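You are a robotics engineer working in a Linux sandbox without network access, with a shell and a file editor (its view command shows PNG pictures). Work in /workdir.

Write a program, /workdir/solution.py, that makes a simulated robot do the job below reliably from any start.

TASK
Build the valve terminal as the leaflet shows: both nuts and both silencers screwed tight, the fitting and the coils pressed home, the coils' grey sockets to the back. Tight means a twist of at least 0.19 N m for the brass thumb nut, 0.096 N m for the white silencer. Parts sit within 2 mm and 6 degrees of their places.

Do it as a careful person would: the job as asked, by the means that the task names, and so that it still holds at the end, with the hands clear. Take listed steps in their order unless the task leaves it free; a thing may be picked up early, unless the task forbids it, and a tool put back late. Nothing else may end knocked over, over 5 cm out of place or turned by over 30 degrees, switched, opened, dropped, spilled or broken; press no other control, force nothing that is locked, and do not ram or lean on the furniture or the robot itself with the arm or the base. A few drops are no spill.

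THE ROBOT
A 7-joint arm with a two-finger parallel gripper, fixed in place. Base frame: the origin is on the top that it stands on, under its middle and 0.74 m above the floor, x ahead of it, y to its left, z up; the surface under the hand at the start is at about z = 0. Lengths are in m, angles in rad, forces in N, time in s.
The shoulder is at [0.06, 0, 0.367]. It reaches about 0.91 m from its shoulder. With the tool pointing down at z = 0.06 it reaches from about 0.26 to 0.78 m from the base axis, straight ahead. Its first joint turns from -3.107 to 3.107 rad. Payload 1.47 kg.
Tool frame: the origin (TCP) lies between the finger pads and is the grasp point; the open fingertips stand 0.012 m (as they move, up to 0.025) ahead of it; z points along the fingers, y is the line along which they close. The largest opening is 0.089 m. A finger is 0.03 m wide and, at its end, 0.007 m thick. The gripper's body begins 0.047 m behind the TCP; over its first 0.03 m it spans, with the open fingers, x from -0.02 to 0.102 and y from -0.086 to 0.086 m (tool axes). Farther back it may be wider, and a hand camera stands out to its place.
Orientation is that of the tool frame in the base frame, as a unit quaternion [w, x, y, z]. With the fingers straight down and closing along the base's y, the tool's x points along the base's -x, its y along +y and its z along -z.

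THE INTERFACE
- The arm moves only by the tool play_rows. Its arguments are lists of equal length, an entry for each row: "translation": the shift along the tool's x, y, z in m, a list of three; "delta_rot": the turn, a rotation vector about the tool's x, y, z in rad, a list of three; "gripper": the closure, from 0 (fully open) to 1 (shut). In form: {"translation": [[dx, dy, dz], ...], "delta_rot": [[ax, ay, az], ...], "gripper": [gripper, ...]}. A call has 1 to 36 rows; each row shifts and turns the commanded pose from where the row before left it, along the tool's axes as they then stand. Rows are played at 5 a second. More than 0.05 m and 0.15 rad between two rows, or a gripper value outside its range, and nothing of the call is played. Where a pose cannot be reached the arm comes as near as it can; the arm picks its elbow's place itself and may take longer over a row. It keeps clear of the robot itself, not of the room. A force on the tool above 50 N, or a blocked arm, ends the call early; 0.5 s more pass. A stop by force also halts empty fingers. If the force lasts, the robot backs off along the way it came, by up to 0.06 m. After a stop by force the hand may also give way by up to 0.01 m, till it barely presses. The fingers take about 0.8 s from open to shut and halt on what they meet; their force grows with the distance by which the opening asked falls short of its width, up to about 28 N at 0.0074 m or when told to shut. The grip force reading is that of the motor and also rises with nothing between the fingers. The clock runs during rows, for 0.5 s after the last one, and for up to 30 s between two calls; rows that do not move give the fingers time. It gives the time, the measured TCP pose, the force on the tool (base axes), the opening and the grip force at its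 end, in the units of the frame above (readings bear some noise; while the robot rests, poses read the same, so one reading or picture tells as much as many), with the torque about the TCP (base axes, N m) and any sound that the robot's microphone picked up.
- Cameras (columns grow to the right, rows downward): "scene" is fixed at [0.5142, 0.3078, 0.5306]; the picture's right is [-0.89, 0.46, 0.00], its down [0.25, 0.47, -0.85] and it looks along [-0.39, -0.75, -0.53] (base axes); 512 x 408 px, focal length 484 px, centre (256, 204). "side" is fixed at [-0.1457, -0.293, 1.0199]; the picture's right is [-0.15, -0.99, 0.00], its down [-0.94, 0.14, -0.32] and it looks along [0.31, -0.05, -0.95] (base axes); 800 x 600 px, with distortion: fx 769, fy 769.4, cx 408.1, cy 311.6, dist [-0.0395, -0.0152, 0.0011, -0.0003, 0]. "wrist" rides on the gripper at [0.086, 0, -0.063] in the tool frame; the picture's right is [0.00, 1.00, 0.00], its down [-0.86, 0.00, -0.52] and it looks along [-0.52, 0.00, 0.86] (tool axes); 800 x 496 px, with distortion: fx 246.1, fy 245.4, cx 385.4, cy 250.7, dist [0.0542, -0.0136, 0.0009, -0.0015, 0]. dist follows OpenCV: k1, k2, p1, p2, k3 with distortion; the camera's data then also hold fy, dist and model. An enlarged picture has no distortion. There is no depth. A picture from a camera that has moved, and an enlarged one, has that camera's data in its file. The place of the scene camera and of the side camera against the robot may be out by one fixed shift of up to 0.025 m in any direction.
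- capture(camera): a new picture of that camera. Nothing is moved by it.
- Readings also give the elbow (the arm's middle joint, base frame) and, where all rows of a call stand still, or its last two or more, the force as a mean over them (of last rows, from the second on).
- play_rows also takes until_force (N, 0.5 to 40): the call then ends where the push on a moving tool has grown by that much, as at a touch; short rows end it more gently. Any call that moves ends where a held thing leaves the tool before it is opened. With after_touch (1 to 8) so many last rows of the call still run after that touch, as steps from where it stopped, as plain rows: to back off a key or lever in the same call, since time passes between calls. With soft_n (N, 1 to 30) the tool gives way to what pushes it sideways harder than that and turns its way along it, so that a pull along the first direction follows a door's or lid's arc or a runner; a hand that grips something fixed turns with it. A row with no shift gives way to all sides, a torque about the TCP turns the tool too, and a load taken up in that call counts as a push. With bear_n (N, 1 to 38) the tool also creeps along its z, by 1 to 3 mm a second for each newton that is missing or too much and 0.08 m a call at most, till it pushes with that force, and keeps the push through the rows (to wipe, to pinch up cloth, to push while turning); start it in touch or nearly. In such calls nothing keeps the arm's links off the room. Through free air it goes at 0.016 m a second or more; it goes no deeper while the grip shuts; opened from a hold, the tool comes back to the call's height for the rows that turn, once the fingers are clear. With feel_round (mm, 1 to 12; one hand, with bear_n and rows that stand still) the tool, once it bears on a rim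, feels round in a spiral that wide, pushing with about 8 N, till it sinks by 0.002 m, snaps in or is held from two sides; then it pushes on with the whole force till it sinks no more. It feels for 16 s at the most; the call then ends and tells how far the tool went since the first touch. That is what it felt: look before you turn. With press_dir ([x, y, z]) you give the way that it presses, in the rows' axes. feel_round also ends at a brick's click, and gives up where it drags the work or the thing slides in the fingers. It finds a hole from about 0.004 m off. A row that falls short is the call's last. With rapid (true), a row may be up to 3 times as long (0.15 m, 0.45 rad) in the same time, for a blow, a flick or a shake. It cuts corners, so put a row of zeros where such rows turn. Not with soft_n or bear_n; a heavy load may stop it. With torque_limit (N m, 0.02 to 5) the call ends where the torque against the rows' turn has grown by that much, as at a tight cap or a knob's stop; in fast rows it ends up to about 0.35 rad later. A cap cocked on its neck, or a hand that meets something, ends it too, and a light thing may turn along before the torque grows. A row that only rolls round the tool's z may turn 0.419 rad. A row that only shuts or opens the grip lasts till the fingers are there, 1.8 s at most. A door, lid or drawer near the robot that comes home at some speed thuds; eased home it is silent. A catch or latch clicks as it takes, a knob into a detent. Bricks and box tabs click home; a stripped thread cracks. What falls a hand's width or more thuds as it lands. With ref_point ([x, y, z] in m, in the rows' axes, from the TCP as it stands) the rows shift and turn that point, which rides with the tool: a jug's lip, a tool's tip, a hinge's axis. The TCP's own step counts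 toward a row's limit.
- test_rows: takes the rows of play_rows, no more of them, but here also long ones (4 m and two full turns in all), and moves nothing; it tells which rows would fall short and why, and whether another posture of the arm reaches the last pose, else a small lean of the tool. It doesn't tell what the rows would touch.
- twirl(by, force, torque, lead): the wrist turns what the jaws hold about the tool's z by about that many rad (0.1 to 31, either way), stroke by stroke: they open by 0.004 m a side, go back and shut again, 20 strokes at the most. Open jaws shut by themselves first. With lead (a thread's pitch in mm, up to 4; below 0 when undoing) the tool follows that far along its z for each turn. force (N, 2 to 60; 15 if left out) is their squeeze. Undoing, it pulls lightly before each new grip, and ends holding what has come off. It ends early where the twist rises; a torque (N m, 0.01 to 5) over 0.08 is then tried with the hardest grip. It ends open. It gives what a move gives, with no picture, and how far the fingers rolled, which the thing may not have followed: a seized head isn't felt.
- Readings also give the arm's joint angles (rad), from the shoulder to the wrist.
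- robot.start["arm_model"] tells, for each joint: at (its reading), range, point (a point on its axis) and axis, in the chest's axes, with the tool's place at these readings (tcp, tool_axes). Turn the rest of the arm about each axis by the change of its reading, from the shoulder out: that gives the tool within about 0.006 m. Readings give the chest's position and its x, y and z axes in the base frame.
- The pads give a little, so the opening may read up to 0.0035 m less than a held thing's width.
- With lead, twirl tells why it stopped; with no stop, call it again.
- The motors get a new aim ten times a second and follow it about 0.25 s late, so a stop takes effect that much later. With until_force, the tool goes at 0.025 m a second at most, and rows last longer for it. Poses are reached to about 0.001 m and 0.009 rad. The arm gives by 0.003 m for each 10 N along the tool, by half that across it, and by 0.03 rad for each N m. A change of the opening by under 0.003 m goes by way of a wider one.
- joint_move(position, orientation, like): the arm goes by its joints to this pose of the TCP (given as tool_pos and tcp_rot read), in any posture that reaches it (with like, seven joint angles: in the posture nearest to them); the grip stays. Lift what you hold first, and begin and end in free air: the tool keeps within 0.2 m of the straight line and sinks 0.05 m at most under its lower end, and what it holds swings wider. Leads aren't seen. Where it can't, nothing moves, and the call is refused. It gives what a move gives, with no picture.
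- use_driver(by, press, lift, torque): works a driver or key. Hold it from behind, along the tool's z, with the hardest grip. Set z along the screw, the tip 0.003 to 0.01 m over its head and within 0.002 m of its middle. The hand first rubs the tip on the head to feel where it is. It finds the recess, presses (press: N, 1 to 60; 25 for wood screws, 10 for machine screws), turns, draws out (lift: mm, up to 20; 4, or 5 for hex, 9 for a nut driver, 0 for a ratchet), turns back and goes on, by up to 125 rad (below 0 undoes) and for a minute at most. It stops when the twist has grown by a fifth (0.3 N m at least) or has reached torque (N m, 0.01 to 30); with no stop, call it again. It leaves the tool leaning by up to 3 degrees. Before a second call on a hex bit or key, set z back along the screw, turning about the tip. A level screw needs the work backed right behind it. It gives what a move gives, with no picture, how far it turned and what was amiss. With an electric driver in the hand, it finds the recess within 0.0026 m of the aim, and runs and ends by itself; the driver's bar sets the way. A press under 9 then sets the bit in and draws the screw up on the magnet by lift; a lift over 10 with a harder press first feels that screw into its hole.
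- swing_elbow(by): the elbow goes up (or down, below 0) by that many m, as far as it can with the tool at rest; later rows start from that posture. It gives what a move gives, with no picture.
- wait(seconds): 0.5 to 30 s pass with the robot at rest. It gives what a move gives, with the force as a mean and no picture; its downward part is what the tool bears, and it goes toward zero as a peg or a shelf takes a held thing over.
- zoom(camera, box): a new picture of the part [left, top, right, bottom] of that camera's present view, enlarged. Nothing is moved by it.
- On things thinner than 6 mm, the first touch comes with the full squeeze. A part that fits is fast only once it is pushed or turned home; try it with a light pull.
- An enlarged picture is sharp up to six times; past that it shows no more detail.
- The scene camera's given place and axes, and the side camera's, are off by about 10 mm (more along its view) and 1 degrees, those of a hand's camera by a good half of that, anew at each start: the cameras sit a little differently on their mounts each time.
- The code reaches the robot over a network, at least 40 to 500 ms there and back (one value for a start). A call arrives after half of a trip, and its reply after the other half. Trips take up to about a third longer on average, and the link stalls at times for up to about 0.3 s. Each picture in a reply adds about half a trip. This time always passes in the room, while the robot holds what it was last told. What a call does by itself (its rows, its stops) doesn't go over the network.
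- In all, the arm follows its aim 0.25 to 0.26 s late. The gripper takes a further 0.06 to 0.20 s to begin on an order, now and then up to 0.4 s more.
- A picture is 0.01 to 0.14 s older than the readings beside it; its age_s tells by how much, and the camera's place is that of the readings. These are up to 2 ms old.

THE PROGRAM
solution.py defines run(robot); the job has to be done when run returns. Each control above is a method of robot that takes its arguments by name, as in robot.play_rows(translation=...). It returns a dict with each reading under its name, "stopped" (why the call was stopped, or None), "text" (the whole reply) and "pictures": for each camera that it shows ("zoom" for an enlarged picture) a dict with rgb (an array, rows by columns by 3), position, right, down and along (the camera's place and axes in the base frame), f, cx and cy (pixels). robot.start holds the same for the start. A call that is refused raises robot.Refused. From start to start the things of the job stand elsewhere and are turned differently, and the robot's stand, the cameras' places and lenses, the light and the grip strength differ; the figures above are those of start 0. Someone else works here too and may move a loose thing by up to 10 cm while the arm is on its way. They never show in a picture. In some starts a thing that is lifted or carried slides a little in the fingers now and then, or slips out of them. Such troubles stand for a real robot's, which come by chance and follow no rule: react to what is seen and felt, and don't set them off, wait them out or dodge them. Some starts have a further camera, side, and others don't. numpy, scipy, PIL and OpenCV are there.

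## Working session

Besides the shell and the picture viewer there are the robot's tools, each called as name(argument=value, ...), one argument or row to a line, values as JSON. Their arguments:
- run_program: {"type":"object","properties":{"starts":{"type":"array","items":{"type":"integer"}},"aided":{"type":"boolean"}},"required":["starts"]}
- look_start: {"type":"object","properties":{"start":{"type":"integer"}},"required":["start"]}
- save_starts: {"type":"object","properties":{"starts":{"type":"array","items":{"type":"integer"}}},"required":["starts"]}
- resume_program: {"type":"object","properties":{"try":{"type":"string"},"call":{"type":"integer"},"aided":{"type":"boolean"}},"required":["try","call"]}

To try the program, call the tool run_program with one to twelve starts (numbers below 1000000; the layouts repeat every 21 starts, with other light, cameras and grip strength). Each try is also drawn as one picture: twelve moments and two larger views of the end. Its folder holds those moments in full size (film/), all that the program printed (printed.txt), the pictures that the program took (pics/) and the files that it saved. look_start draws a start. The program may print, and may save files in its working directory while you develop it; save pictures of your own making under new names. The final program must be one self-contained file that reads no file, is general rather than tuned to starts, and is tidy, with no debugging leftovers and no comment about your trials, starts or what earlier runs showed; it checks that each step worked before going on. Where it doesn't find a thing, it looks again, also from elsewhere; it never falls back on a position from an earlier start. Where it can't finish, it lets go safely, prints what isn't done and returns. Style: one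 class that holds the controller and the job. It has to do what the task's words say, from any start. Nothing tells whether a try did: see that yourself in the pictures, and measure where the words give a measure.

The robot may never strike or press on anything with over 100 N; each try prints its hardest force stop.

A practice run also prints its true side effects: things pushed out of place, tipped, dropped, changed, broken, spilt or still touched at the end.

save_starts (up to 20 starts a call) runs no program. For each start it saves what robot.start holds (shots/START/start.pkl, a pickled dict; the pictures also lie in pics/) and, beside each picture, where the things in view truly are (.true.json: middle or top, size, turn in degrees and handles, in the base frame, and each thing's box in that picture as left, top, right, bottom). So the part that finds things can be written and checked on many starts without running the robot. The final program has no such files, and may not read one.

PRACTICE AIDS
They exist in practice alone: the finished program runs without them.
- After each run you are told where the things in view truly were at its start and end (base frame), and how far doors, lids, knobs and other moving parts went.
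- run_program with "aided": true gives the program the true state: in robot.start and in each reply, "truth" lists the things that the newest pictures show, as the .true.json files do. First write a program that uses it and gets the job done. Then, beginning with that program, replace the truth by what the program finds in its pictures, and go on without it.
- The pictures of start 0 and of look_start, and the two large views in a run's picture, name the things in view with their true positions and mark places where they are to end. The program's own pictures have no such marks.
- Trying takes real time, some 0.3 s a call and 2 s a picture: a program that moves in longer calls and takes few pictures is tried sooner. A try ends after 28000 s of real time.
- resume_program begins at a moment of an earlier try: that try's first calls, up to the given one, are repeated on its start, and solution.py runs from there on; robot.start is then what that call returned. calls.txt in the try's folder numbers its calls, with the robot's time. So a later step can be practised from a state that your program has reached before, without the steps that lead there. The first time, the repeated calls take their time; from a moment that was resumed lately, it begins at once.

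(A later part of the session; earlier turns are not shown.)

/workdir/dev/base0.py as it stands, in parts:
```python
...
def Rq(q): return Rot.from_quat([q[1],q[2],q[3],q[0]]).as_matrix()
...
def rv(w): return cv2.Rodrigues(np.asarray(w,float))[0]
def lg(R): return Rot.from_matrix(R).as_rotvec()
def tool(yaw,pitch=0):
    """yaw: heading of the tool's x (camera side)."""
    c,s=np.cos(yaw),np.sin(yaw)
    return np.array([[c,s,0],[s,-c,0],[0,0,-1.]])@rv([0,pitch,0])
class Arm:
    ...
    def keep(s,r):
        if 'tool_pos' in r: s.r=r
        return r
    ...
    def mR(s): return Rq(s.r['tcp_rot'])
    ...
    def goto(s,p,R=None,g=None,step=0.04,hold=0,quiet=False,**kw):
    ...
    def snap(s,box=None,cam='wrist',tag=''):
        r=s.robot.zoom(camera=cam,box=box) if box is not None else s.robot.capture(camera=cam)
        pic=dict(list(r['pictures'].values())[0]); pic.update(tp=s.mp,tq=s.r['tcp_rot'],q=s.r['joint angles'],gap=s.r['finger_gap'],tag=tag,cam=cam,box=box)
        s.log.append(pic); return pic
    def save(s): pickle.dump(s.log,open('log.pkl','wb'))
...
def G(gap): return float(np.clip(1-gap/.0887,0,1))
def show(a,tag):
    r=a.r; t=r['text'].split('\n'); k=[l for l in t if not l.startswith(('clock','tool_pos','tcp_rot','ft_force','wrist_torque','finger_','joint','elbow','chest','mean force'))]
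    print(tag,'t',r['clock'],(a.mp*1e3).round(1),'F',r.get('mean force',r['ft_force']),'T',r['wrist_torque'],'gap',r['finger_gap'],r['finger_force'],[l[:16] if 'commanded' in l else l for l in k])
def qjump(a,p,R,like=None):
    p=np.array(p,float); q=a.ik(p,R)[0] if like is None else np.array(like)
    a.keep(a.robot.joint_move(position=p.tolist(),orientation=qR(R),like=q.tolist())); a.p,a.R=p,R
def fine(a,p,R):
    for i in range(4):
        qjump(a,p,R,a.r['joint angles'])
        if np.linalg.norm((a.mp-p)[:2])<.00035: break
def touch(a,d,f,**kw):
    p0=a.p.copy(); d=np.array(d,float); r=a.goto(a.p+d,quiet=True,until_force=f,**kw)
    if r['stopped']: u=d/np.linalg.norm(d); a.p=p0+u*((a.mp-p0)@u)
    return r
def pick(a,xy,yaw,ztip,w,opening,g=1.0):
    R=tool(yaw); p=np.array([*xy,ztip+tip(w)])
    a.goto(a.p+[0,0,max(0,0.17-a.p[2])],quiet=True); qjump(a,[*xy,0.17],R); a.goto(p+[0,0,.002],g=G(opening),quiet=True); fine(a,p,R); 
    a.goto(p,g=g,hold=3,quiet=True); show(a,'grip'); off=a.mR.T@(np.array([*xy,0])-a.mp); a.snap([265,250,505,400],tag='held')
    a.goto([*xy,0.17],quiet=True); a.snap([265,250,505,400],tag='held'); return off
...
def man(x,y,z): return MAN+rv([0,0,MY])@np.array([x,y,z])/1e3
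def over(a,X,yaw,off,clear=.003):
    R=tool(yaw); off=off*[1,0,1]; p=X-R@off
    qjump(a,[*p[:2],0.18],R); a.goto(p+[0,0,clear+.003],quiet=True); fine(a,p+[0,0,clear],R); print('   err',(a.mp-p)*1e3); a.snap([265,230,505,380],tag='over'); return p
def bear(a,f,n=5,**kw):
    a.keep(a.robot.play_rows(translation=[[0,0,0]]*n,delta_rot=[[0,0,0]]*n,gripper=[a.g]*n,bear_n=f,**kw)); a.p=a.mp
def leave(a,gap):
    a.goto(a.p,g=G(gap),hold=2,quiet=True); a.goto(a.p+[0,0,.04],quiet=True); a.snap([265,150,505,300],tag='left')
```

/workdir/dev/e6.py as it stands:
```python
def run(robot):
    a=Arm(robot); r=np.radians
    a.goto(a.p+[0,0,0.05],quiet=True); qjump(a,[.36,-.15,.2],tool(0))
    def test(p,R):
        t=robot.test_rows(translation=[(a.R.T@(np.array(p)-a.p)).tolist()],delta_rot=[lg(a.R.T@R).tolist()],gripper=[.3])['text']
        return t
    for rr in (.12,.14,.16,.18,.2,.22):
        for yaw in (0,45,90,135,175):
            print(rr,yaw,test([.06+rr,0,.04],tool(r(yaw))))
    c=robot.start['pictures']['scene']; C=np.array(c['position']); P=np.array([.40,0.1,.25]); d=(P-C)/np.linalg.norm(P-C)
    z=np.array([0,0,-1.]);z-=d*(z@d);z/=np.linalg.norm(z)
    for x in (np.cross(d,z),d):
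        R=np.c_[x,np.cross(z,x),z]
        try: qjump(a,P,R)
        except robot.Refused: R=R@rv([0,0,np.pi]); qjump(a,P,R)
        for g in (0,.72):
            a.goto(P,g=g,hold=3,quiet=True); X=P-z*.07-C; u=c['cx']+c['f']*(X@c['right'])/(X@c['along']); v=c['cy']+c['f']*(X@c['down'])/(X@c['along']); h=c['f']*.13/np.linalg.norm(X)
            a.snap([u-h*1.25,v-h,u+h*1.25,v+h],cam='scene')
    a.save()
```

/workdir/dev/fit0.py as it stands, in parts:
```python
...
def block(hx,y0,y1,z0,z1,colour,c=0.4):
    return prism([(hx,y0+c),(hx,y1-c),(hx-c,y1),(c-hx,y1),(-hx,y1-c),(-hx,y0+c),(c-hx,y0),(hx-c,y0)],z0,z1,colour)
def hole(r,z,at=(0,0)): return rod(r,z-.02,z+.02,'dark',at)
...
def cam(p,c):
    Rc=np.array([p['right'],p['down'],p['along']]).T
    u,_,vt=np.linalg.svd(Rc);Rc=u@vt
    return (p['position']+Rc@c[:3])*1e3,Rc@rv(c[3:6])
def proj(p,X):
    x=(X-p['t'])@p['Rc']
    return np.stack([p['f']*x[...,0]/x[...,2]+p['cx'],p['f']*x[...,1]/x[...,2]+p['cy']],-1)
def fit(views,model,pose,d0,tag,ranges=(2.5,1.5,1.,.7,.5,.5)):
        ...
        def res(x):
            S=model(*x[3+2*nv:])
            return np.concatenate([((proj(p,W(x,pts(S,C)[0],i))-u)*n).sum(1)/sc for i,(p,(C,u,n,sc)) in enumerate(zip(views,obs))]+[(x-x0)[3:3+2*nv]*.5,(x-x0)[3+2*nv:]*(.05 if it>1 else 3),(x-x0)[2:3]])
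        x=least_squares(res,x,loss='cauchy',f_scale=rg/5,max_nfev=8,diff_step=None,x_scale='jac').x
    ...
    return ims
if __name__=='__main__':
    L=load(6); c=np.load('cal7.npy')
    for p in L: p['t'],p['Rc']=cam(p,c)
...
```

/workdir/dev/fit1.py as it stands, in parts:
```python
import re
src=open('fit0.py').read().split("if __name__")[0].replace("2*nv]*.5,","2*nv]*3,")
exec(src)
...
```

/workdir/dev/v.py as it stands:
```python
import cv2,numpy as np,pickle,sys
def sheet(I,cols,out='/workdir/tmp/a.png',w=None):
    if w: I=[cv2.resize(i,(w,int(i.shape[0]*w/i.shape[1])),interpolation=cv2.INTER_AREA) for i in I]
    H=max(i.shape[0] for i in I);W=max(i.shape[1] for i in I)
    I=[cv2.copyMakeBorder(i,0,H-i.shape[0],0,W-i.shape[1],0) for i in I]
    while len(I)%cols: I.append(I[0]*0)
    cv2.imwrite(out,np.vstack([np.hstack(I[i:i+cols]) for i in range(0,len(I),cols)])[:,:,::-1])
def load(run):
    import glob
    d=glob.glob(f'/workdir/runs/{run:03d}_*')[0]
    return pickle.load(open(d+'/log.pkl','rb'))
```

run_program(
  starts=[7],
)

```text
start 7: the program crashed; ended at 20 s after 35 calls; force stops 0; side effects: none; picture: runs/010_start7/film.png
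truly, at the start (base frame, m): green seal plate middle [0.296, 0.178, 0.018], turned -45.0 degrees; blue valve middle [0.388, -0.13, 0.029], turned 43.0 degrees; green seal plate middle [0.334, 0.14, 0.018], turned -45.0 degrees; red valve middle [0.34, 0.282, 0.029], turned 149.0 degrees; green seal plate middle [0.372, 0.102, 0.018], turned -45.0 degrees; yellow valve middle [0.249, 0.016, 0.029], turned -134.0 degrees; clamp bar middle [0.582, -0.041, 0.006], turned -41.0 degrees; black solenoid coil middle [0.698, -0.456, 0.013], turned -121.0 degrees; black solenoid coil middle [0.635, -0.162, 0.013], turned 68.0 degrees; black solenoid coil middle [0.776, -0.366, 0.013], turned -83.0 degrees; brass thumb nut middle [0.487, -0.067, 0.011], turned -124.0 degrees; brass thumb nut middle [0.409, -0.277, 0.011], turned 62.0 degrees; white silencer middle [0.725, -0.134, 0.022], turned -155.0 degrees; white silencer middle [0.342, -0.189, 0.022], turned -105.0 degrees; blue supply fitting middle [0.769, -0.266, 0.014], turned -67.0 degrees; seal rest middle [0.334, 0.14, 0.008], turned -45.0 degrees
truly, at the end (base frame, m): green seal plate middle [0.296, 0.178, 0.018], turned -45.0 degrees; blue valve middle [0.388, -0.13, 0.029], turned 43.0 degrees; green seal plate middle [0.334, 0.14, 0.018], turned -45.0 degrees; red valve middle [0.34, 0.282, 0.029], turned 149.0 degrees; green seal plate middle [0.372, 0.102, 0.018], turned -45.0 degrees; yellow valve middle [0.249, 0.016, 0.029], turned -134.0 degrees; clamp bar middle [0.582, -0.041, 0.006], turned -41.0 degrees; black solenoid coil middle [0.698, -0.456, 0.013], turned -121.0 degrees; black solenoid coil middle [0.635, -0.162, 0.013], turned 68.0 degrees; black solenoid coil middle [0.776, -0.366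, 0.013], turned -83.0 degrees; brass thumb nut middle [0.487, -0.067, 0.011], turned -124.0 degrees; brass thumb nut middle [0.409, -0.277, 0.011], turned 62.0 degrees; white silencer middle [0.725, -0.134, 0.022], turned -155.0 degrees; white silencer middle [0.342, -0.189, 0.022], turned -105.0 degrees; blue supply fitting middle [0.769, -0.266, 0.014], turned -67.0 degrees; seal rest middle [0.334, 0.14, 0.008], turned -45.0 degrees
row 1: the arm would meet the robot's body; short by 0.049 m and 0.279 rad; no clear posture reaches the last pose from here; it does with the tool turned by [0.0, 0.524, 0.0] rad about the base axes)
0.14 135 every row is in reach
0.14 175 would fall short: row 1 (row 1: the arm would meet the robot's body; short by 0.049 m and 0.541 rad; no clear posture reaches the last pose from here; it does with the tool turned by [0.052, 0.524, 0.0] rad about the base axes)
0.16 0 every row is in reach
0.16 45 every row is in reach
0.16 90 would fall short: row 1 (row 1: the arm would meet the robot's body; short by 0.018 m and 0.105 rad; no clear posture reaches the last pose from here; it does with the tool turned by [0.0, 0.262, 0.0] rad about the base axes)
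0.16 135 every row is in reach
0.16 175 would fall short: row 1 (row 1: the arm would meet the robot's body; short by 0.037 m and 0.436 rad; no clear posture reaches the last pose from here; it does with the tool turned by [-0.332, 0.401, 0.0] rad about the base axes)
0.18 0 every row is in reach
0.18 45 every row is in reach
0.18 90 every row is in reach
0.18 135 every row is in reach
0.18 175 would fall short: row 1 (row 1: the arm would meet the robot's body; short by 0.02 m and 0.244 rad; no clear posture reaches the last pose from here; it does with the tool turned by [-0.175, 0.192, 0.0] rad about the base axes)
0.2 0 every row is in reach
0.2 45 every row is in reach
0.2 90 every row is in reach
0.2 135 every row is in reach
0.2 175 every row is in reach
0.22 0 every row is in reach
0.22 45 every row is in reach
0.22 90 every row is in reach
0.22 135 every row is in reach
0.22 175 every row is in reach
Traceback (most recent call last):
  File "solution.py", line 130, in run
    a.snap([u-h*1.25,v-h,u+h*1.25,v+h],cam='scene')
    ~~~~~~^^^^^^^^^^^^^^^^^^^^^^^^^^^^^^^^^^^^^^^^^
  File "solution.py", line 65, in snap
    r=s.robot.zoom(camera=cam,box=box) if box is not None else s.robot.capture(camera=cam)
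      ~~~~~~~~~~~~^^^^^^^^^^^^^^^^^^^^
Refused: -5.392395136343183 is not a number from 0 to 408
```

```bash
cd /workdir; head -8 runs/010_start7/printed.txt | cut -c1-100; cd dev; sed -i 's/P=np.array(\[.40,0.1,.25\])/P=np.array([.36,0.06,.13])/; s/for rr in (.12,.14,.16,.18,.2,.22)/for rr in ()/; s/a.snap(\[u-h\*1.25,v-h,u+h\*1.25,v+h\]/a.snap([u-h*1.25,max(0,v-h),u+h*1.25,max(0,v-h)+2*h]/' e6.py; cat base0.py e6.py > ../solution.py
python3 - <<'E'
import cv2,numpy as np,pickle
from v import *
I=[]
for s,c,z in ((0,'side',.1),(15,'side',.1),(19,'side',.1)):
    p=pickle.load(open(f'../shots/{s}/start.pkl','rb'))['pictures'][c]
    x,y=np.meshgrid(np.arange(-.25,.25,.001),np.arange(.25,-.25,-.001)); X=np.stack([x,y,x*0+z],-1)-p['position']
    Xc=(X@np.array([p['right'],p['down'],p['along']]).T).reshape(-1,1,3)
    uv=cv2.projectPoints(Xc,np.zeros(3),np.zeros(3),np.array([[p['f'],0,p['cx']],[0,p['fy'],p['cy']],[0,0,1]]),p['dist'])[0].reshape(*x.shape,2).astype(np.float32)
    im=cv2.remap(p['rgb'],uv,None,1); im[::50,::3]=(255,255,0); im[::3,::50]=(255,255,0); im[250]=(255,0,0); im[:,250]=(255,0,0); I.append(im)
sheet(I,3,'/workdir/tmp/b.png',w=440)
E
```

```text
0.12 0 would fall short: row 1 (row 1: the arm would meet the robot's body; short by 0.034 m and 0.0
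0.12 45 would fall short: row 1 (row 1: the arm would meet the robot's body; short by 0.026 m and 0.
0.12 90 would fall short: row 1 (row 1: the arm would meet the robot's body; short by 0.071 m and 0.
0.12 135 would fall short: row 1 (row 1: the arm would meet the robot's body; short by 0.039 m and 0
0.12 175 would fall short: row 1 (row 1: the arm would meet the robot's body; short by 0.061 m and 0
0.14 0 would fall short: row 1 (row 1: the arm would meet the robot's body; short by 0.004 m and 0.0
0.14 45 would fall short: row 1 (row 1: the arm would meet the robot's body; short by 0.006 m and 0.
0.14 90 would fall short: row 1 (row 1: the arm would meet the robot's body; short by 0.049 m and 0.
```

run_program(
  starts=[7],
)

```text
start 7: the program ran to its end; ended at 20 s after 12 calls; force stops 0; side effects: none; picture: runs/011_start7/film.png
truly, at the start (base frame, m): green seal plate middle [0.296, 0.178, 0.018], turned -45.0 degrees; blue valve middle [0.388, -0.13, 0.029], turned 43.0 degrees; green seal plate middle [0.334, 0.14, 0.018], turned -45.0 degrees; red valve middle [0.34, 0.282, 0.029], turned 149.0 degrees; green seal plate middle [0.372, 0.102, 0.018], turned -45.0 degrees; yellow valve middle [0.249, 0.016, 0.029], turned -134.0 degrees; clamp bar middle [0.582, -0.041, 0.006], turned -41.0 degrees; black solenoid coil middle [0.698, -0.456, 0.013], turned -121.0 degrees; black solenoid coil middle [0.635, -0.162, 0.013], turned 68.0 degrees; black solenoid coil middle [0.776, -0.366, 0.013], turned -83.0 degrees; brass thumb nut middle [0.487, -0.067, 0.011], turned -124.0 degrees; brass thumb nut middle [0.409, -0.277, 0.011], turned 62.0 degrees; white silencer middle [0.725, -0.134, 0.022], turned -155.0 degrees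; white silencer middle [0.342, -0.189, 0.022], turned -105.0 degrees; blue supply fitting middle [0.769, -0.266, 0.014], turned -67.0 degrees; seal rest middle [0.334, 0.14, 0.008], turned -45.0 degrees
truly, at the end (base frame, m): green seal plate middle [0.296, 0.178, 0.018], turned -45.0 degrees; blue valve middle [0.388, -0.13, 0.029], turned 43.0 degrees; green seal plate middle [0.334, 0.14, 0.018], turned -45.0 degrees; red valve middle [0.34, 0.282, 0.029], turned 149.0 degrees; green seal plate middle [0.372, 0.102, 0.018], turned -45.0 degrees; yellow valve middle [0.249, 0.016, 0.029], turned -134.0 degrees; clamp bar middle [0.582, -0.041, 0.006], turned -41.0 degrees; black solenoid coil middle [0.698, -0.456, 0.013], turned -121.0 degrees; black solenoid coil middle [0.635, -0.162, 0.013], turned 68.0 degrees; black solenoid coil middle [0.776, -0.366, 0.013], turned -83.0 degrees; brass thumb nut middle [0.487, -0.067, 0.011], turned -124.0 degrees; brass thumb nut middle [0.409, -0.277, 0.011], turned 62.0 degrees; white silencer middle [0.725, -0.134, 0.022], turned -155.0 degrees; white silencer middle [0.342, -0.189, 0.022], turned -105.0 degrees; blue supply fitting middle [0.769, -0.266, 0.014], turned -67.0 degrees; seal rest middle [0.334, 0.14, 0.008], turned -45.0 degrees
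```

```bash
cd /workdir/dev; cat > hand0.py <<'E'
from v import *
exec(open('base0.py').read())
L=load(11); I=[]
for k,p in enumerate(L):
    R=Rq(p['tq']); a,z=np.meshgrid(np.arange(-.125,.125,.0005),np.arange(-.2,.04,.0005))
    ax=1 if abs(R[:,0]@p['along'])>.7 else 0
    X=p['tp']+a[...,None]*R[:,ax]+z[...,None]*R[:,2]-p['position']
    Xc=X@np.array([p['right'],p['down'],p['along']]).T; uv=(Xc[...,:2]/Xc[...,2:]*p['f']+[p['cx'],p['cy']]).astype(np.float32)
    im=cv2.remap(((p['rgb']/255.)**.7*255).astype(np.uint8),uv,None,1); im[::40,::3]=(255,255,0); im[::3,10::40]=(255,255,0); im[400]=(255,0,0); im[:,250]=(255,0,0); I.append(im)
sheet([I[0],I[2],I[3]],3)
E
python3 hand0.py
```

```text
(no output)
```

View /workdir/tmp/a.png

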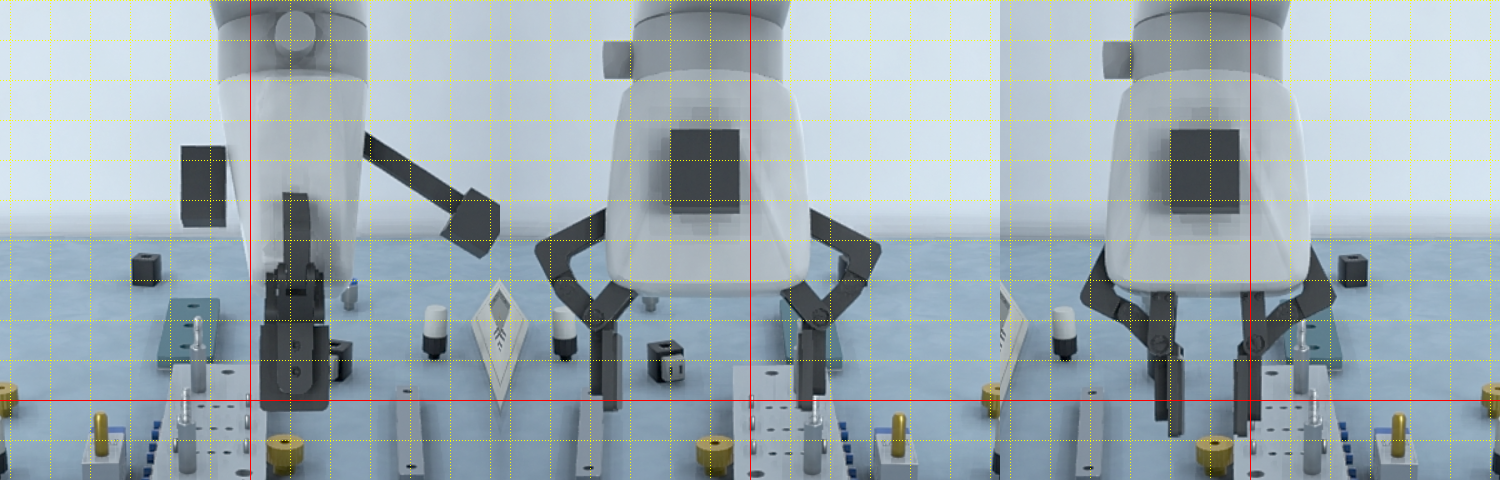

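View /workdir/tmp/b.png

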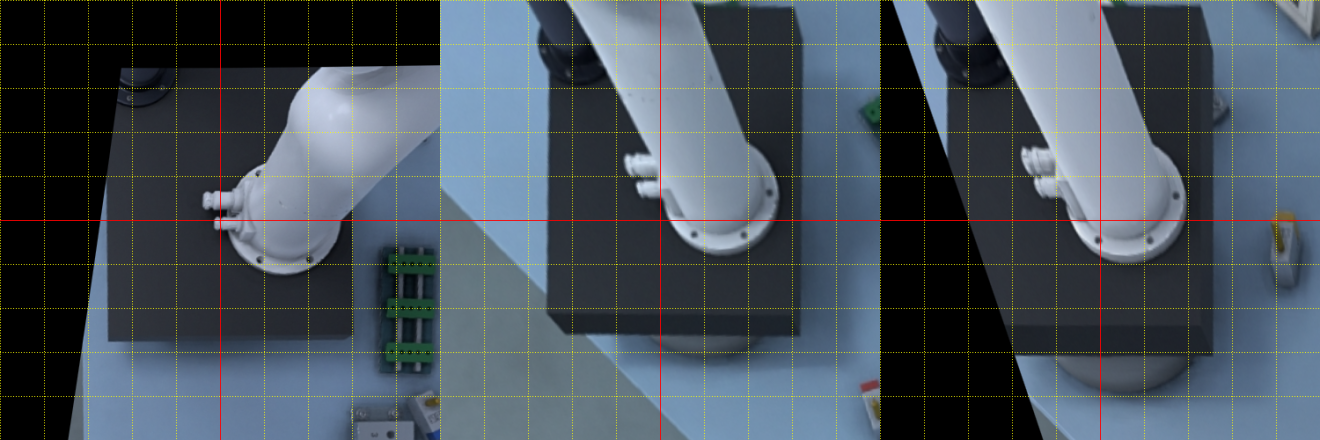

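```bash
cd /workdir/dev
cat > e7.py <<'E'
def run(robot):
    a=Arm(robot); a.goto(a.p+[0,0,0.05]); r=np.radians
    def feel(p,f,w=3):
        bear(a,f,5,feel_round=w); show(a,'feel'); print('  depth',((p-a.mp)*1e3).round(1))
    def tch(p,f,d=.015):
        touch(a,[0,0,-d],f); show(a,'touch'); print('  depth',((p-a.mp)*1e3).round(1))
    R=tool(r(-20),0.45); X=np.array([.7711,-.2638,0]); p=X+[0,0,.022]-R[:,2]*.019
    qjump(a,p+[0,0,.1],R); a.goto(p+[0,0,.002],g=G(.035),quiet=True); fine(a,p,R); a.goto(p,g=1,hold=3,quiet=True); off=a.mR.T@(X-a.mp)
    a.snap([265,250,505,400]); a.goto(p+[0,0,.13],quiet=True)
    R=tool(r(-40),0.45); X=np.array([.5,-.3,0]); p=X-R@(off*[1,0,1]); qjump(a,p+[0,0,.1],R); a.goto(p+[0,0,.004],quiet=True); fine(a,p+[0,0,.003],R); a.snap([265,250,505,400])
    tch(p,2); X=a.mp+a.mR@(off*[1,0,1]); leave(a,.03)
    off=pick(a,X[:2],r(-45),.011,.015,.035)
    p=over(a,man(-68,21,30),r(-135),off); tch(p,4); tch(p,8); feel(p,15); feel(p,25)
    leave(a,.022); a.goto(a.p,g=1,hold=3,quiet=True); tch(p,10,.04); tch(p,20); tch(p,30); a.goto(a.p+[0,0,.05],quiet=True)
    for i,xy in enumerate([[.3727,.103],[.3340,.1412],[.2958,.1793]]):
        off=pick(a,xy,r(-45),.0155,.058,.072,G(.053))
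        p=over(a,man(-38+38*i+i,0,39-16),r(-45),off); feel(p,6); leave(a,.066)
    for i,(xy,yaw,y2) in enumerate([([.3884,-.1287],43.3,-45),([.3392,.283],149,-45),([.249,.0167],46,135)]):
        off=pick(a,xy,r(yaw),.012,.058,.075)
        p=over(a,man(-38+38*i+i,0,39),r(y2),off); feel(p,10); leave(a,.066)
    off=pick(a,[.5832,-.0411],r(-40.9),.002,.016,.035)
    p=over(a,man(0,-13,83),r(-45),off); feel(p,8); leave(a,.026)
    off=pick(a,[.4092,-.2756],r(-100),.010,.0245,.045)
    p=over(a,man(-66,-13,83),r(-100),off); feel(p,6)
    for i in range(4):
        a.keep(robot.twirl(by=30,lead=1.0,torque=0.25,force=20)); show(a,'twirl')
        if 'stopped' in a.r['text']: break
    a.p,a.R=a.mp,a.mR; leave(a,.035)
    off=pick(a,[.639,-.1621],r(67.7-90),.008,.0226,.04)
    p=over(a,man(38,16,91),r(-135),off); tch(p,5,.035); tch(p,10,.035); feel(p,15); feel(p,25)
    leave(a,.03); a.goto(a.p,g=G(.012),hold=3,quiet=True); tch(p,10,.04); tch(p,20); tch(p,30); a.goto(a.p+[0,0,.05],quiet=True); a.snap([265,150,505,300])
    a.save()
E
sed -i "s/ print('   err',(a.mp-p)\*1e3);//; s/show(a,'grip'); //; s/'T',r\['wrist_torque'\],//" base0.py; cat base0.py e7.py > ../solution.py
```

```text
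(no output)
```

run_program(
  starts=[7],
)

```text
start 7: the program ran to its end; ended at 687 s after 228 calls; force stops 0; side effects: none; picture: runs/012_start7/film.png
truly, at the start (base frame, m): green seal plate middle [0.296, 0.178, 0.018], turned -45.0 degrees; blue valve middle [0.388, -0.13, 0.029], turned 43.0 degrees; green seal plate middle [0.334, 0.14, 0.018], turned -45.0 degrees; red valve middle [0.34, 0.282, 0.029], turned 149.0 degrees; green seal plate middle [0.372, 0.102, 0.018], turned -45.0 degrees; yellow valve middle [0.249, 0.016, 0.029], turned -134.0 degrees; clamp bar middle [0.582, -0.041, 0.006], turned -41.0 degrees; black solenoid coil middle [0.698, -0.456, 0.013], turned -121.0 degrees; black solenoid coil middle [0.635, -0.162, 0.013], turned 68.0 degrees; black solenoid coil middle [0.776, -0.366, 0.013], turned -83.0 degrees; brass thumb nut middle [0.487, -0.067, 0.011], turned -124.0 degrees; brass thumb nut middle [0.409, -0.277, 0.011], turned 62.0 degrees; white silencer middle [0.725, -0.134, 0.022], turned -155.0 degrees; white silencer middle [0.342, -0.189, 0.022], turned -105.0 degrees; blue supply fitting middle [0.769, -0.266, 0.014], turned -67.0 degrees; seal rest middle [0.334, 0.14, 0.008], turned -45.0 degrees
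truly, at the end (base frame, m): green seal plate middle [0.481, -0.127, 0.032], turned -46.0 degrees; blue valve middle [0.427, -0.074, 0.062], turned -46.0 degrees; green seal plate middle [0.454, -0.1, 0.032], turned -45.0 degrees; red valve middle [0.454, -0.1, 0.062], turned -45.0 degrees; green seal plate middle [0.427, -0.074, 0.032], turned -46.0 degrees; yellow valve middle [0.481, -0.128, 0.062], turned -44.0 degrees; clamp bar middle [0.445, -0.11, 0.069], turned -45.0 degrees; black solenoid coil middle [0.698, -0.456, 0.013], turned -121.0 degrees; black solenoid coil middle [0.496, -0.112, 0.076], turned -45.0 degrees; black solenoid coil middle [0.776, -0.366, 0.013], turned -83.0 degrees; brass thumb nut middle [0.487, -0.067, 0.011], turned -124.0 degrees; brass thumb nut middle [0.398, -0.063, 0.086], turned 6.0 degrees; white silencer middle [0.725, -0.134, 0.022], turned -155.0 degrees; white silencer middle [0.342, -0.189, 0.022], turned -105.0 degrees; blue supply fitting middle [0.421, -0.038, 0.035], turned -177.0 degrees; fitting holder middle [0.614, -0.302, 0.007], turned -45.0 degrees
0081]', 'stopped in row 5']
  depth [ 1.  -0.2  8.5]
feel t 169.7 [ 481.3 -127.1   51.7] F [-1.84, 0.75, 4.02] gap 0.058 13.5 ['the tool went since the first touch: [-0.0019, 0.0006, -0.0094]', 'stopped in row 5']
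  depth [ 1.8 -0.7  8.6]
feel t 216.2 [428.6 -75.5  66.2] F [-0.19, -0.61, 6.5] gap 0.058 28.0 ['the tool went since the first touch: [-0.0002, -0.0012, -0.0003]']
  depth [-0.8  2.9  6.4]
feel t 258.7 [ 454.  -100.3   66.4] F [0.2, -1.49, 6.5] gap 0.0576 27.6 ['the tool went since the first touch: [-0.0009, 0.0001, -0.0001]']
  depth [0.7 0.9 6.4]
feel t 289.6 [ 481.3 -127.1   66.1] F [-2.3, 0.44, 5.56] gap 0.0578 28.1 ['the tool went since the first touch: [-0.0012, 0.0006, -0.0051]', 'stopped in row 5']
  depth [ 1.8 -0.7  6.4]
feel t 333.9 [ 446.4 -111.3   89.6] F [0.17, -0.67, 5.89] gap 0.0158 28.4 ['the tool went since the first touch: [0.0002, -0.0015, -0.0007]']
  depth [-1.   2.8 20.9]
feel t 365.5 [399.3 -60.8 115.4] F [0.65, -0.81, 5.09] gap 0.0246 27.8 ['the tool went since the first touch: [0.0006, 0.0007, -0.0008]', 'stopped in row 5']
  depth [-0.7 -1.   2.7]
twirl t 426.6 [398.1 -63.2 112.5] F [-0.23, 0.31, -0.14] gap 0.0377 0.0 ['fingers rolled: 16.93', 'strokes: 6']
twirl t 486.3 [397.7 -63.  110.6] F [-0.09, 0.1, -0.16] gap 0.0377 0.2 ['fingers rolled: 15.708', 'strokes: 6']
twirl t 548.6 [398.4 -63.2 108.3] F [-0.11, 0.06, -0.18] gap 0.0381 0.0 ['fingers rolled: 8.36', 'strokes: 7']
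twirl t 615.8 [397.  -61.4 108. ] F [0.15, 0.08, -0.08] gap 0.0376 0.1 ['fingers rolled: 7.034', 'strokes: 9']
touch t 647.8 [ 493.5 -114.8   96.3] F [-0.6, -0.6, 0.1] gap 0.0226 27.9 ['heard: snap', 'stopped in row 1']
  depth [-0.7  0.2 27.9]
touch t 649.2 [ 493.5 -114.8   96.3] F [-0.6, -0.1, 0.2] gap 0.0226 28.0 ['stopped in row 1']
  depth [-0.7  0.2 27.9]
feel t 666.6 [ 493.2 -117.    96.1] F [0.56, 1.02, 7.63] gap 0.0236 27.6 ['the tool went since the first touch: [-0.0003, -0.0022, 0.0]']
  depth [-0.4  2.4 28.1]
feel t 674.4 [ 492.5 -114.9   95.8] F [1.62, 3.48, 8.13] gap 0.0236 28.2 ['the tool went since the first touch: [-0.0007, 0.0017, -0.0004]', 'stopped in row 5']
  depth [ 0.3  0.3 28.4]
touch t 682.2 [ 493.1 -113.9  114.6] F [-0.1, 0.5, 0.2] gap 0.0114 0.0 ['stopped in row 2']
  depth [-0.3 -0.7  9.6]
touch t 683.7 [ 493.5 -114.1  114.6] F [-1.2, -0.8, 0.9] gap 0.0114 0.0 ['stopped in row 1']
  depth [-0.7 -0.5  9.6]
touch t 685.4 [ 494.  -114.1  114.5] F [0.3, 0.1, 1.3] gap 0.0114 0.1 ['stopped in row 1']
  depth [-1.2 -0.5  9.7]
```

```bash
cd /workdir; head -22 runs/012_start7/printed.txt | cut -c1-200; grep -n twirl runs/012_start7/calls.txt
```

```text
goto 2 err [-0.2 -1.9  0.2] [-0.002 -0.002  0.   ] None
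touch t 23.6 [ 493.3 -295.3   38.7] F [-0.7, 0.5, 0.5] gap 0.0146 27.8 ['stopped in row 1']
  depth [0.7 0.4 0.4]
touch t 47.5 [421.9 -36.   65.4] F [0.5, -0.3, 1.1] gap 0.0147 27.4 ['stopped in row 1']
  depth [-0.7 -0.3  1.1]
touch t 48.8 [421.4 -36.   65.2] F [-0.7, 0.9, 1.5] gap 0.0147 27.7 ['stopped in row 1']
  depth [-0.2 -0.3  1.3]
feel t 54.5 [422.1 -36.9  57.7] F [-2.59, -2.24, 7.56] gap 0.0147 28.2 ['the tool went since the first touch: [0.0007, -0.0003, -0.0073]', 'stopped in row 5']
  depth [-0.9  0.6  8.8]
feel t 64.3 [420.4 -38.5  55.5] F [-1.72, 0.6, 8.37] gap 0.0147 28.2 ['the tool went since the first touch: [-0.0019, -0.0017, -0.0017]', 'heard: snap', 'stopped in row 5']
  depth [ 0.8  2.2 11. ]
touch t 71.9 [419.8 -39.9  74. ] F [1.0, -0.2, 0.5] gap 0.0 22.1 ['stopped in row 1']
  depth [ 1.4  3.6 -7.5]
touch t 73.4 [419.7 -39.9  73.9] F [-0.9, 0.1, 2.8] gap 0.0 22.2 ['stopped in row 1']
  depth [ 1.5  3.6 -7.4]
touch t 75.0 [419.4 -40.   73.9] F [-0.9, 0.8, 2.9] gap 0.0 21.9 ['stopped in row 1']
  depth [ 1.8  3.7 -7.4]
feel t 113.0 [427.2 -73.1  51.7] F [-0.08, -0.69, 4.96] gap 0.0581 13.8 ['the tool went since the first touch: [0.0, -0.0001, 0.0]']
  depth [0.6 0.5 8.6]
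feel t 141.1 [454.3 -99.8  51.8] F [-1.73, 0.58, 3.65] gap 0.058 13.6 ['the tool went since the first touch: [-0.0009, 0.0001, -0.0081]', 'stopped in row 5']
  depth [ 1.  -0.2  8.5]
feel t 169.7 [ 481.3 -127.1   51.7] F [-1.84, 0.75, 4.02] gap 0.058 13.5 ['the tool went since the first touch: [-0.0019, 0.0006, -0.0094]', 'stopped in row 5']
191:191 426.6 s twirl
192:192 486.3 s twirl
193:193 548.6 s twirl
194:194 615.8 s twirl
```

```bash
cd /workdir/dev
cat > e8.py <<'E'
def run(robot):
    a=Arm(robot); print(a.r['text'])
    def tq(n=4):
        T=[a.keep(robot.wait(seconds=.5))['wrist_torque'][2] for i in range(n)]; return np.mean(T)
    R=tool(np.arctan2(a.R[1,0],a.R[0,0])); a.goto(a.p,R,g=G(.036),quiet=True)
    s=a.r["joints allow a turn about the tool's z of"]; print(s)
    if max(s)<3.5: a.goto(a.p,R@rv([0,0,-2]),quiet=True)
    t0=tq(8); a.goto(a.p,g=1,hold=3,quiet=True); R0=a.mR; print('zero',t0,tq(8))
    for i in range(22):
        a.goto(a.p,a.R@rv([0,0,.1]),hold=1,quiet=True); t=a.r['wrist_torque'][2]; print(round(lg(R0.T@a.mR)[2],3),t,round(tq(3),3),a.r['mean force'],a.r['finger_gap'],a.r.get('heard'))
    a.goto(a.p,g=G(.036),hold=2,quiet=True)
    a.keep(robot.twirl(by=6,lead=1.0,torque=0.21,force=28)); show(a,'twirl')
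E
cat base0.py e8.py > ../solution.py
```

```text
(no output)
```

resume_program(
  try="runs/012_start7",
  call=193,
)

```text
start 7: the program ran to its end; ended at 670 s after 108 calls; force stops 0; side effects: none; picture: runs/013_start7/film.png
truly, at the start (base frame, m): green seal plate middle [0.296, 0.178, 0.018], turned -45.0 degrees; blue valve middle [0.388, -0.13, 0.029], turned 43.0 degrees; green seal plate middle [0.334, 0.14, 0.018], turned -45.0 degrees; red valve middle [0.34, 0.282, 0.029], turned 149.0 degrees; green seal plate middle [0.372, 0.102, 0.018], turned -45.0 degrees; yellow valve middle [0.249, 0.016, 0.029], turned -134.0 degrees; clamp bar middle [0.582, -0.041, 0.006], turned -41.0 degrees; black solenoid coil middle [0.698, -0.456, 0.013], turned -121.0 degrees; black solenoid coil middle [0.635, -0.162, 0.013], turned 68.0 degrees; black solenoid coil middle [0.776, -0.366, 0.013], turned -83.0 degrees; brass thumb nut middle [0.487, -0.067, 0.011], turned -124.0 degrees; brass thumb nut middle [0.409, -0.277, 0.011], turned 62.0 degrees; white silencer middle [0.725, -0.134, 0.022], turned -155.0 degrees; white silencer middle [0.342, -0.189, 0.022], turned -105.0 degrees; blue supply fitting middle [0.769, -0.266, 0.014], turned -67.0 degrees; seal rest middle [0.334, 0.14, 0.008], turned -45.0 degrees
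truly, at the end (base frame, m): green seal plate middle [0.481, -0.127, 0.032], turned -45.0 degrees; blue valve middle [0.428, -0.073, 0.062], turned -44.0 degrees; green seal plate middle [0.455, -0.1, 0.032], turned -45.0 degrees; red valve middle [0.455, -0.1, 0.062], turned -45.0 degrees; green seal plate middle [0.428, -0.073, 0.032], turned -44.0 degrees; yellow valve middle [0.482, -0.127, 0.062], turned -44.0 degrees; clamp bar middle [0.445, -0.109, 0.069], turned -45.0 degrees; black solenoid coil middle [0.698, -0.456, 0.013], turned -121.0 degrees; black solenoid coil middle [0.635, -0.162, 0.013], turned 68.0 degrees; black solenoid coil middle [0.776, -0.366, 0.013], turned -83.0 degrees; brass thumb nut middle [0.487, -0.067, 0.011], turned -124.0 degrees; brass thumb nut middle [0.398, -0.063, 0.086], turned 40.0 degrees; white silencer middle [0.725, -0.134, 0.022], turned -155.0 degrees; white silencer middle [0.342, -0.189, 0.022], turned -105.0 degrees; blue supply fitting middle [0.421, -0.038, 0.035], turned -179.0 degrees; seal rest middle [0.334, 0.14, 0.008], turned -45.0 degrees
clock: 509.0
tool_pos: [0.3983, -0.0631, 0.1101]
tcp_rot: [0.003, 0.667, 0.745, 0.001]
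ft_force: [-0.1, -0.6, 0.5]
mean force: [0.16, 0.05, 0.14]
wrist_torque: [-0.03, 0.03, -0.03]
finger_gap: 0.0382
finger_force: 0.2
joint angles: [-0.29, 0.094, 0.099, 2.709, -0.035, 0.332, -1.838]
elbow: [0.1362, -0.0176, 0.6502]
chest position: [-0.0001, -0.0, 0.3669]
chest axes: [[1.0, 0.0, 0.0], [0.0, 1.0, 0.0], [0.0, 0.0, 1.0]]
fingers rolled: 7.383
strokes: 7
stopped: the twist at the wrist rose to the torque asked for
[5.061, -1.222]
zero 0.01 0.0425
0.092 0.12 0.117 [-0.07, 0.83, 0.37] 0.0249 None
0.188 0.09 0.027 [0.1, -0.45, 0.48] 0.0249 None
0.297 0.11 0.043 [-0.29, 0.08, 0.67] 0.0249 None
0.391 0.13 0.1 [0.86, 0.9, 0.06] 0.0249 None
0.487 0.14 0.08 [0.23, 0.61, -0.04] 0.0249 None
0.592 0.1 0.03 [-0.03, -1.26, -0.06] 0.0249 None
0.693 0.06 0.053 [0.14, 0.45, 0.73] 0.0249 None
0.791 0.21 0.113 [1.3, 2.15, 1.96] 0.0249 None
0.894 0.15 0.057 [-2.0, -1.49, 0.53] 0.0249 None
0.989 0.11 0.063 [1.23, 2.26, 0.08] 0.0249 None
1.096 0.06 -0.043 [-0.58, 0.53, 0.04] 0.0249 None
1.191 0.15 0.067 [-0.14, -0.19, 0.18] 0.0249 None
1.292 0.13 0.063 [1.65, 2.45, 0.22] 0.0249 None
1.391 0.06 0.097 [-0.86, 0.01, 0.13] 0.0249 None
1.492 0.13 0.08 [0.28, 0.01, -0.07] 0.0249 None
1.59 0.16 0.07 [-0.24, -0.25, 0.39] 0.0249 None
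1.69 0.1 0.09 [0.43, -0.19, 0.06] 0.0249 None
1.794 0.03 0.027 [-2.09, -0.12, -0.3] 0.0249 None
1.893 0.04 -0.037 [-0.51, -0.19, -0.63] 0.0249 None
1.992 0.11 0.097 [0.07, -0.37, -0.36] 0.0249 None
2.089 0.18 0.103 [0.29, -0.2, -0.42] 0.0249 None
2.196 0.11 0.05 [-1.02, -2.44, -0.37] 0.0249 None
twirl t 669.4 [398.3 -62.9 110.6] F [0.09, -0.05, -0.13] gap 0.0376 0.0 ['fingers rolled: 0.035', 'strokes: 2', 'stopped: the twist at the wrist rose to the torque asked for']
```

```bash
cd /workdir/dev; cat > e9.py <<'E'
def run(robot):
    a=Arm(robot); r=np.radians
    def tw(t,f=28,by=3):
        a.keep(robot.twirl(by=by,lead=1.0,torque=t,force=f)); print(t,f,a.r['clock'],a.r['tool_pos'][2],a.r['text'].split('\n')[12:])
    for t in (.22,.25,.25,.28,.32,.36,.42,.5): tw(t)
    tw(.25,60); tw(.25,60)
    a.p,a.R=a.mp,a.mR; a.goto(a.p+[0,0,.06],quiet=True)
    off=pick(a,[.342,-.1875],r(-100),.011,.0197,.04)
    p=over(a,man(104,6,30),r(-100),off); touch(a,[0,0,-.012],4); print('  depth',(p-a.mp)*1e3)
    tw(.13,40,30)
    for t in (.13,.13,.15,.17,.2,.24,.3,.4): tw(t,40)
E
cat base0.py e9.py | sed 's/m=st.get(.arm_model.)/m=st.get("arm_model") or ARM/' > ../solution.py; python3 -c "
import pickle;print('ARM=',pickle.load(open('/workdir/shots/7/start.pkl','rb'))['arm_model'])" >> ../solution.py
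```

```text
(no output)
```

resume_program(
  try="runs/012_start7",
  call=193,
)

```text
start 7: the program ran to its end; ended at 967 s after 39 calls; force stops 0; side effects: none; picture: runs/014_start7/film.png
truly, at the start (base frame, m): green seal plate middle [0.296, 0.178, 0.018], turned -45.0 degrees; blue valve middle [0.388, -0.13, 0.029], turned 43.0 degrees; green seal plate middle [0.334, 0.14, 0.018], turned -45.0 degrees; red valve middle [0.34, 0.282, 0.029], turned 149.0 degrees; green seal plate middle [0.372, 0.102, 0.018], turned -45.0 degrees; yellow valve middle [0.249, 0.016, 0.029], turned -134.0 degrees; clamp bar middle [0.582, -0.041, 0.006], turned -41.0 degrees; black solenoid coil middle [0.698, -0.456, 0.013], turned -121.0 degrees; black solenoid coil middle [0.635, -0.162, 0.013], turned 68.0 degrees; black solenoid coil middle [0.776, -0.366, 0.013], turned -83.0 degrees; brass thumb nut middle [0.487, -0.067, 0.011], turned -124.0 degrees; brass thumb nut middle [0.409, -0.277, 0.011], turned 62.0 degrees; white silencer middle [0.725, -0.134, 0.022], turned -155.0 degrees; white silencer middle [0.342, -0.189, 0.022], turned -105.0 degrees; blue supply fitting middle [0.769, -0.266, 0.014], turned -67.0 degrees; seal rest middle [0.334, 0.14, 0.008], turned -45.0 degrees
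truly, at the end (base frame, m): green seal plate middle [0.481, -0.127, 0.032], turned -45.0 degrees; blue valve middle [0.428, -0.073, 0.062], turned -44.0 degrees; green seal plate middle [0.455, -0.1, 0.032], turned -45.0 degrees; red valve middle [0.455, -0.1, 0.062], turned -45.0 degrees; green seal plate middle [0.428, -0.073, 0.032], turned -44.0 degrees; yellow valve middle [0.482, -0.127, 0.062], turned -44.0 degrees; clamp bar middle [0.445, -0.11, 0.069], turned -45.0 degrees; black solenoid coil middle [0.698, -0.456, 0.013], turned -121.0 degrees; black solenoid coil middle [0.635, -0.162, 0.013], turned 68.0 degrees; black solenoid coil middle [0.776, -0.366, 0.013], turned -83.0 degrees; brass thumb nut middle [0.487, -0.067, 0.011], turned -124.0 degrees; brass thumb nut middle [0.398, -0.063, 0.086], turned 36.0 degrees; white silencer middle [0.725, -0.134, 0.022], turned -155.0 degrees; white silencer middle [0.532, -0.17, 0.045], turned -105.0 degrees; blue supply fitting middle [0.421, -0.038, 0.035], turned -179.0 degrees; fitting holder middle [0.614, -0.302, 0.007], turned -45.0 degrees
0.22 28 524.1 0.1101 ['fingers rolled: 0.75', 'strokes: 2', 'stopped: the twist at the wrist rose to the torque asked for']
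0.25 28 542.8 0.1093 ['fingers rolled: 3.002', 'strokes: 3']
0.25 28 555.1 0.1092 ['fingers rolled: 0.035', 'strokes: 2', 'stopped: the twist at the wrist rose to the torque asked for']
0.28 28 581.0 0.1084 ['fingers rolled: 3.002', 'strokes: 3']
0.32 28 606.2 0.1076 ['fingers rolled: 2.985', 'strokes: 3']
0.36 28 631.4 0.1069 ['fingers rolled: 3.002', 'strokes: 3']
0.42 28 657.7 0.105 ['fingers rolled: 3.002', 'strokes: 3']
0.5 28 675.3 0.1051 ['fingers rolled: 3.002', 'strokes: 2']
0.25 60 719.0 0.1045 ['fingers rolled: 2.356', 'strokes: 5', 'stopped: the twist at the wrist rose to the torque asked for']
0.25 60 745.5 0.1042 ['fingers rolled: 1.78', 'strokes: 3', 'stopped: the twist at the wrist rose to the torque asked for']
  depth [-0.1819 -0.5104  4.    ]
0.13 40 835.7 0.0608 ['fingers rolled: 17.628', 'strokes: 7']
0.13 40 859.4 0.0609 ['fingers rolled: 1.204', 'strokes: 2', 'stopped: the twist at the wrist rose to the torque asked for']
0.13 40 871.5 0.0605 ['fingers rolled: 0.0', 'strokes: 2', 'stopped: the twist at the wrist rose to the torque asked for']
0.15 40 883.6 0.0604 ['fingers rolled: 0.017', 'strokes: 2', 'stopped: the twist at the wrist rose to the torque asked for']
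0.17 40 895.9 0.0601 ['fingers rolled: 0.017', 'strokes: 2', 'stopped: the twist at the wrist rose to the torque asked for']
0.2 40 908.3 0.0599 ['fingers rolled: 0.035', 'strokes: 2', 'stopped: the twist at the wrist rose to the torque asked for']
0.24 40 922.6 0.0599 ['fingers rolled: 0.332', 'strokes: 2', 'stopped: the twist at the wrist rose to the torque asked for']
0.3 40 948.4 0.0603 ['fingers rolled: 3.002', 'strokes: 3']
0.4 40 967.0 0.0617 ['fingers rolled: 3.002', 'strokes: 2']
```

```bash
cd /workdir/dev
cat > fit2.py <<'E'
src=open('fit0.py').read().split("if __name__")[0].replace("2*nv]*.5,","2*nv]*3,")
exec(src)
c=np.load('cal7.npy'); L=[p for p in load(5) if p['tag']=='man']; L6=load(6)
for p in L+L6: p['t'],p['Rc']=cam(p,c)
def ortho(p,z,x0,x1,y0,y1,s,o=(454.5,-99.25),yaw=-.7847):
    x,y=np.meshgrid(np.arange(x0,x1,s),np.arange(y1,y0,-s)); X=np.stack([x,y,x*0+z],-1)@rv([0,0,yaw]).T+[*o,0]
    im=cv2.remap(np.clip(p['rgb']*1.3,0,255).astype(np.uint8),proj(p,X).astype(np.float32),None,1)
    im[(np.abs((x+5)%10-5)<s/2)&(np.abs((y+1)%2-1)<s/2)|(np.abs((y+5)%10-5)<s/2)&(np.abs((x+1)%2-1)<s/2)]=(255,255,0); im[(abs(x)<s/2)|(abs(y)<s/2)]=(255,0,0)
    return im
fit(L[:2]+L[3:5],lambda hx,y0,y1:[dict(block(hx,y0,y1,29.9,30.4,0))]+[hole(2.4,30.4,(x,y)) for x in(-38,0,38) for y in (-10,0,10)],[454.5,-99.25,-.7847],[121,-33,33],'man',(4,3,3,2,1,.5,.5))
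P=[p for p in L6 if p['tag']=='plate']; B=[p for p in L6 if p['tag']=='valve']
a=np.hstack([ortho(L[6],4,-10,150,-50,50,.25),ortho(B[2],12,-10,60,-75,25,.25)])
b=np.hstack([ortho(P[2],16,-40,40,-45,45,.2,(372.7,103),-np.pi/4),ortho(P[2],6,-40,40,-45,45,.2,(372.7,103),-np.pi/4)])
# finger in the plane x=+9 / x=16 of the tool
F=[p for p in load(7) if p['tag']=='fing'][3]; F['t'],F['Rc']=cam(F,c); R=Rq(F['tq']); I=[]
for xx in (9,16):
    y,z=np.meshgrid(np.arange(0,40,.125),np.arange(-25,31,.125)); X=F['tp']*1e3+xx*R[:,0]+y[...,None]*R[:,1]+z[...,None]*R[:,2]
    im=cv2.remap(((F['rgb']/255.)**.5*255).astype(np.uint8),proj(F,X).astype(np.float32),None,1); im[::40,::4]=(255,255,0); im[::4,::40]=(255,255,0); I.append(im)
print(F['gap'])
sheet([a,np.hstack([b[:448]]+I)],1)
E
python3 fit2.py
```

```text
man pose [454.5 -99.5] -44.9 shift [ 0.1   0.08 -0.02  0.38 -0.07 -0.22  0.01 -0.04] 
    {'hx': 119.6, 'y0': -33.83, 'y1': 33.91} med 0.002
0.022
```

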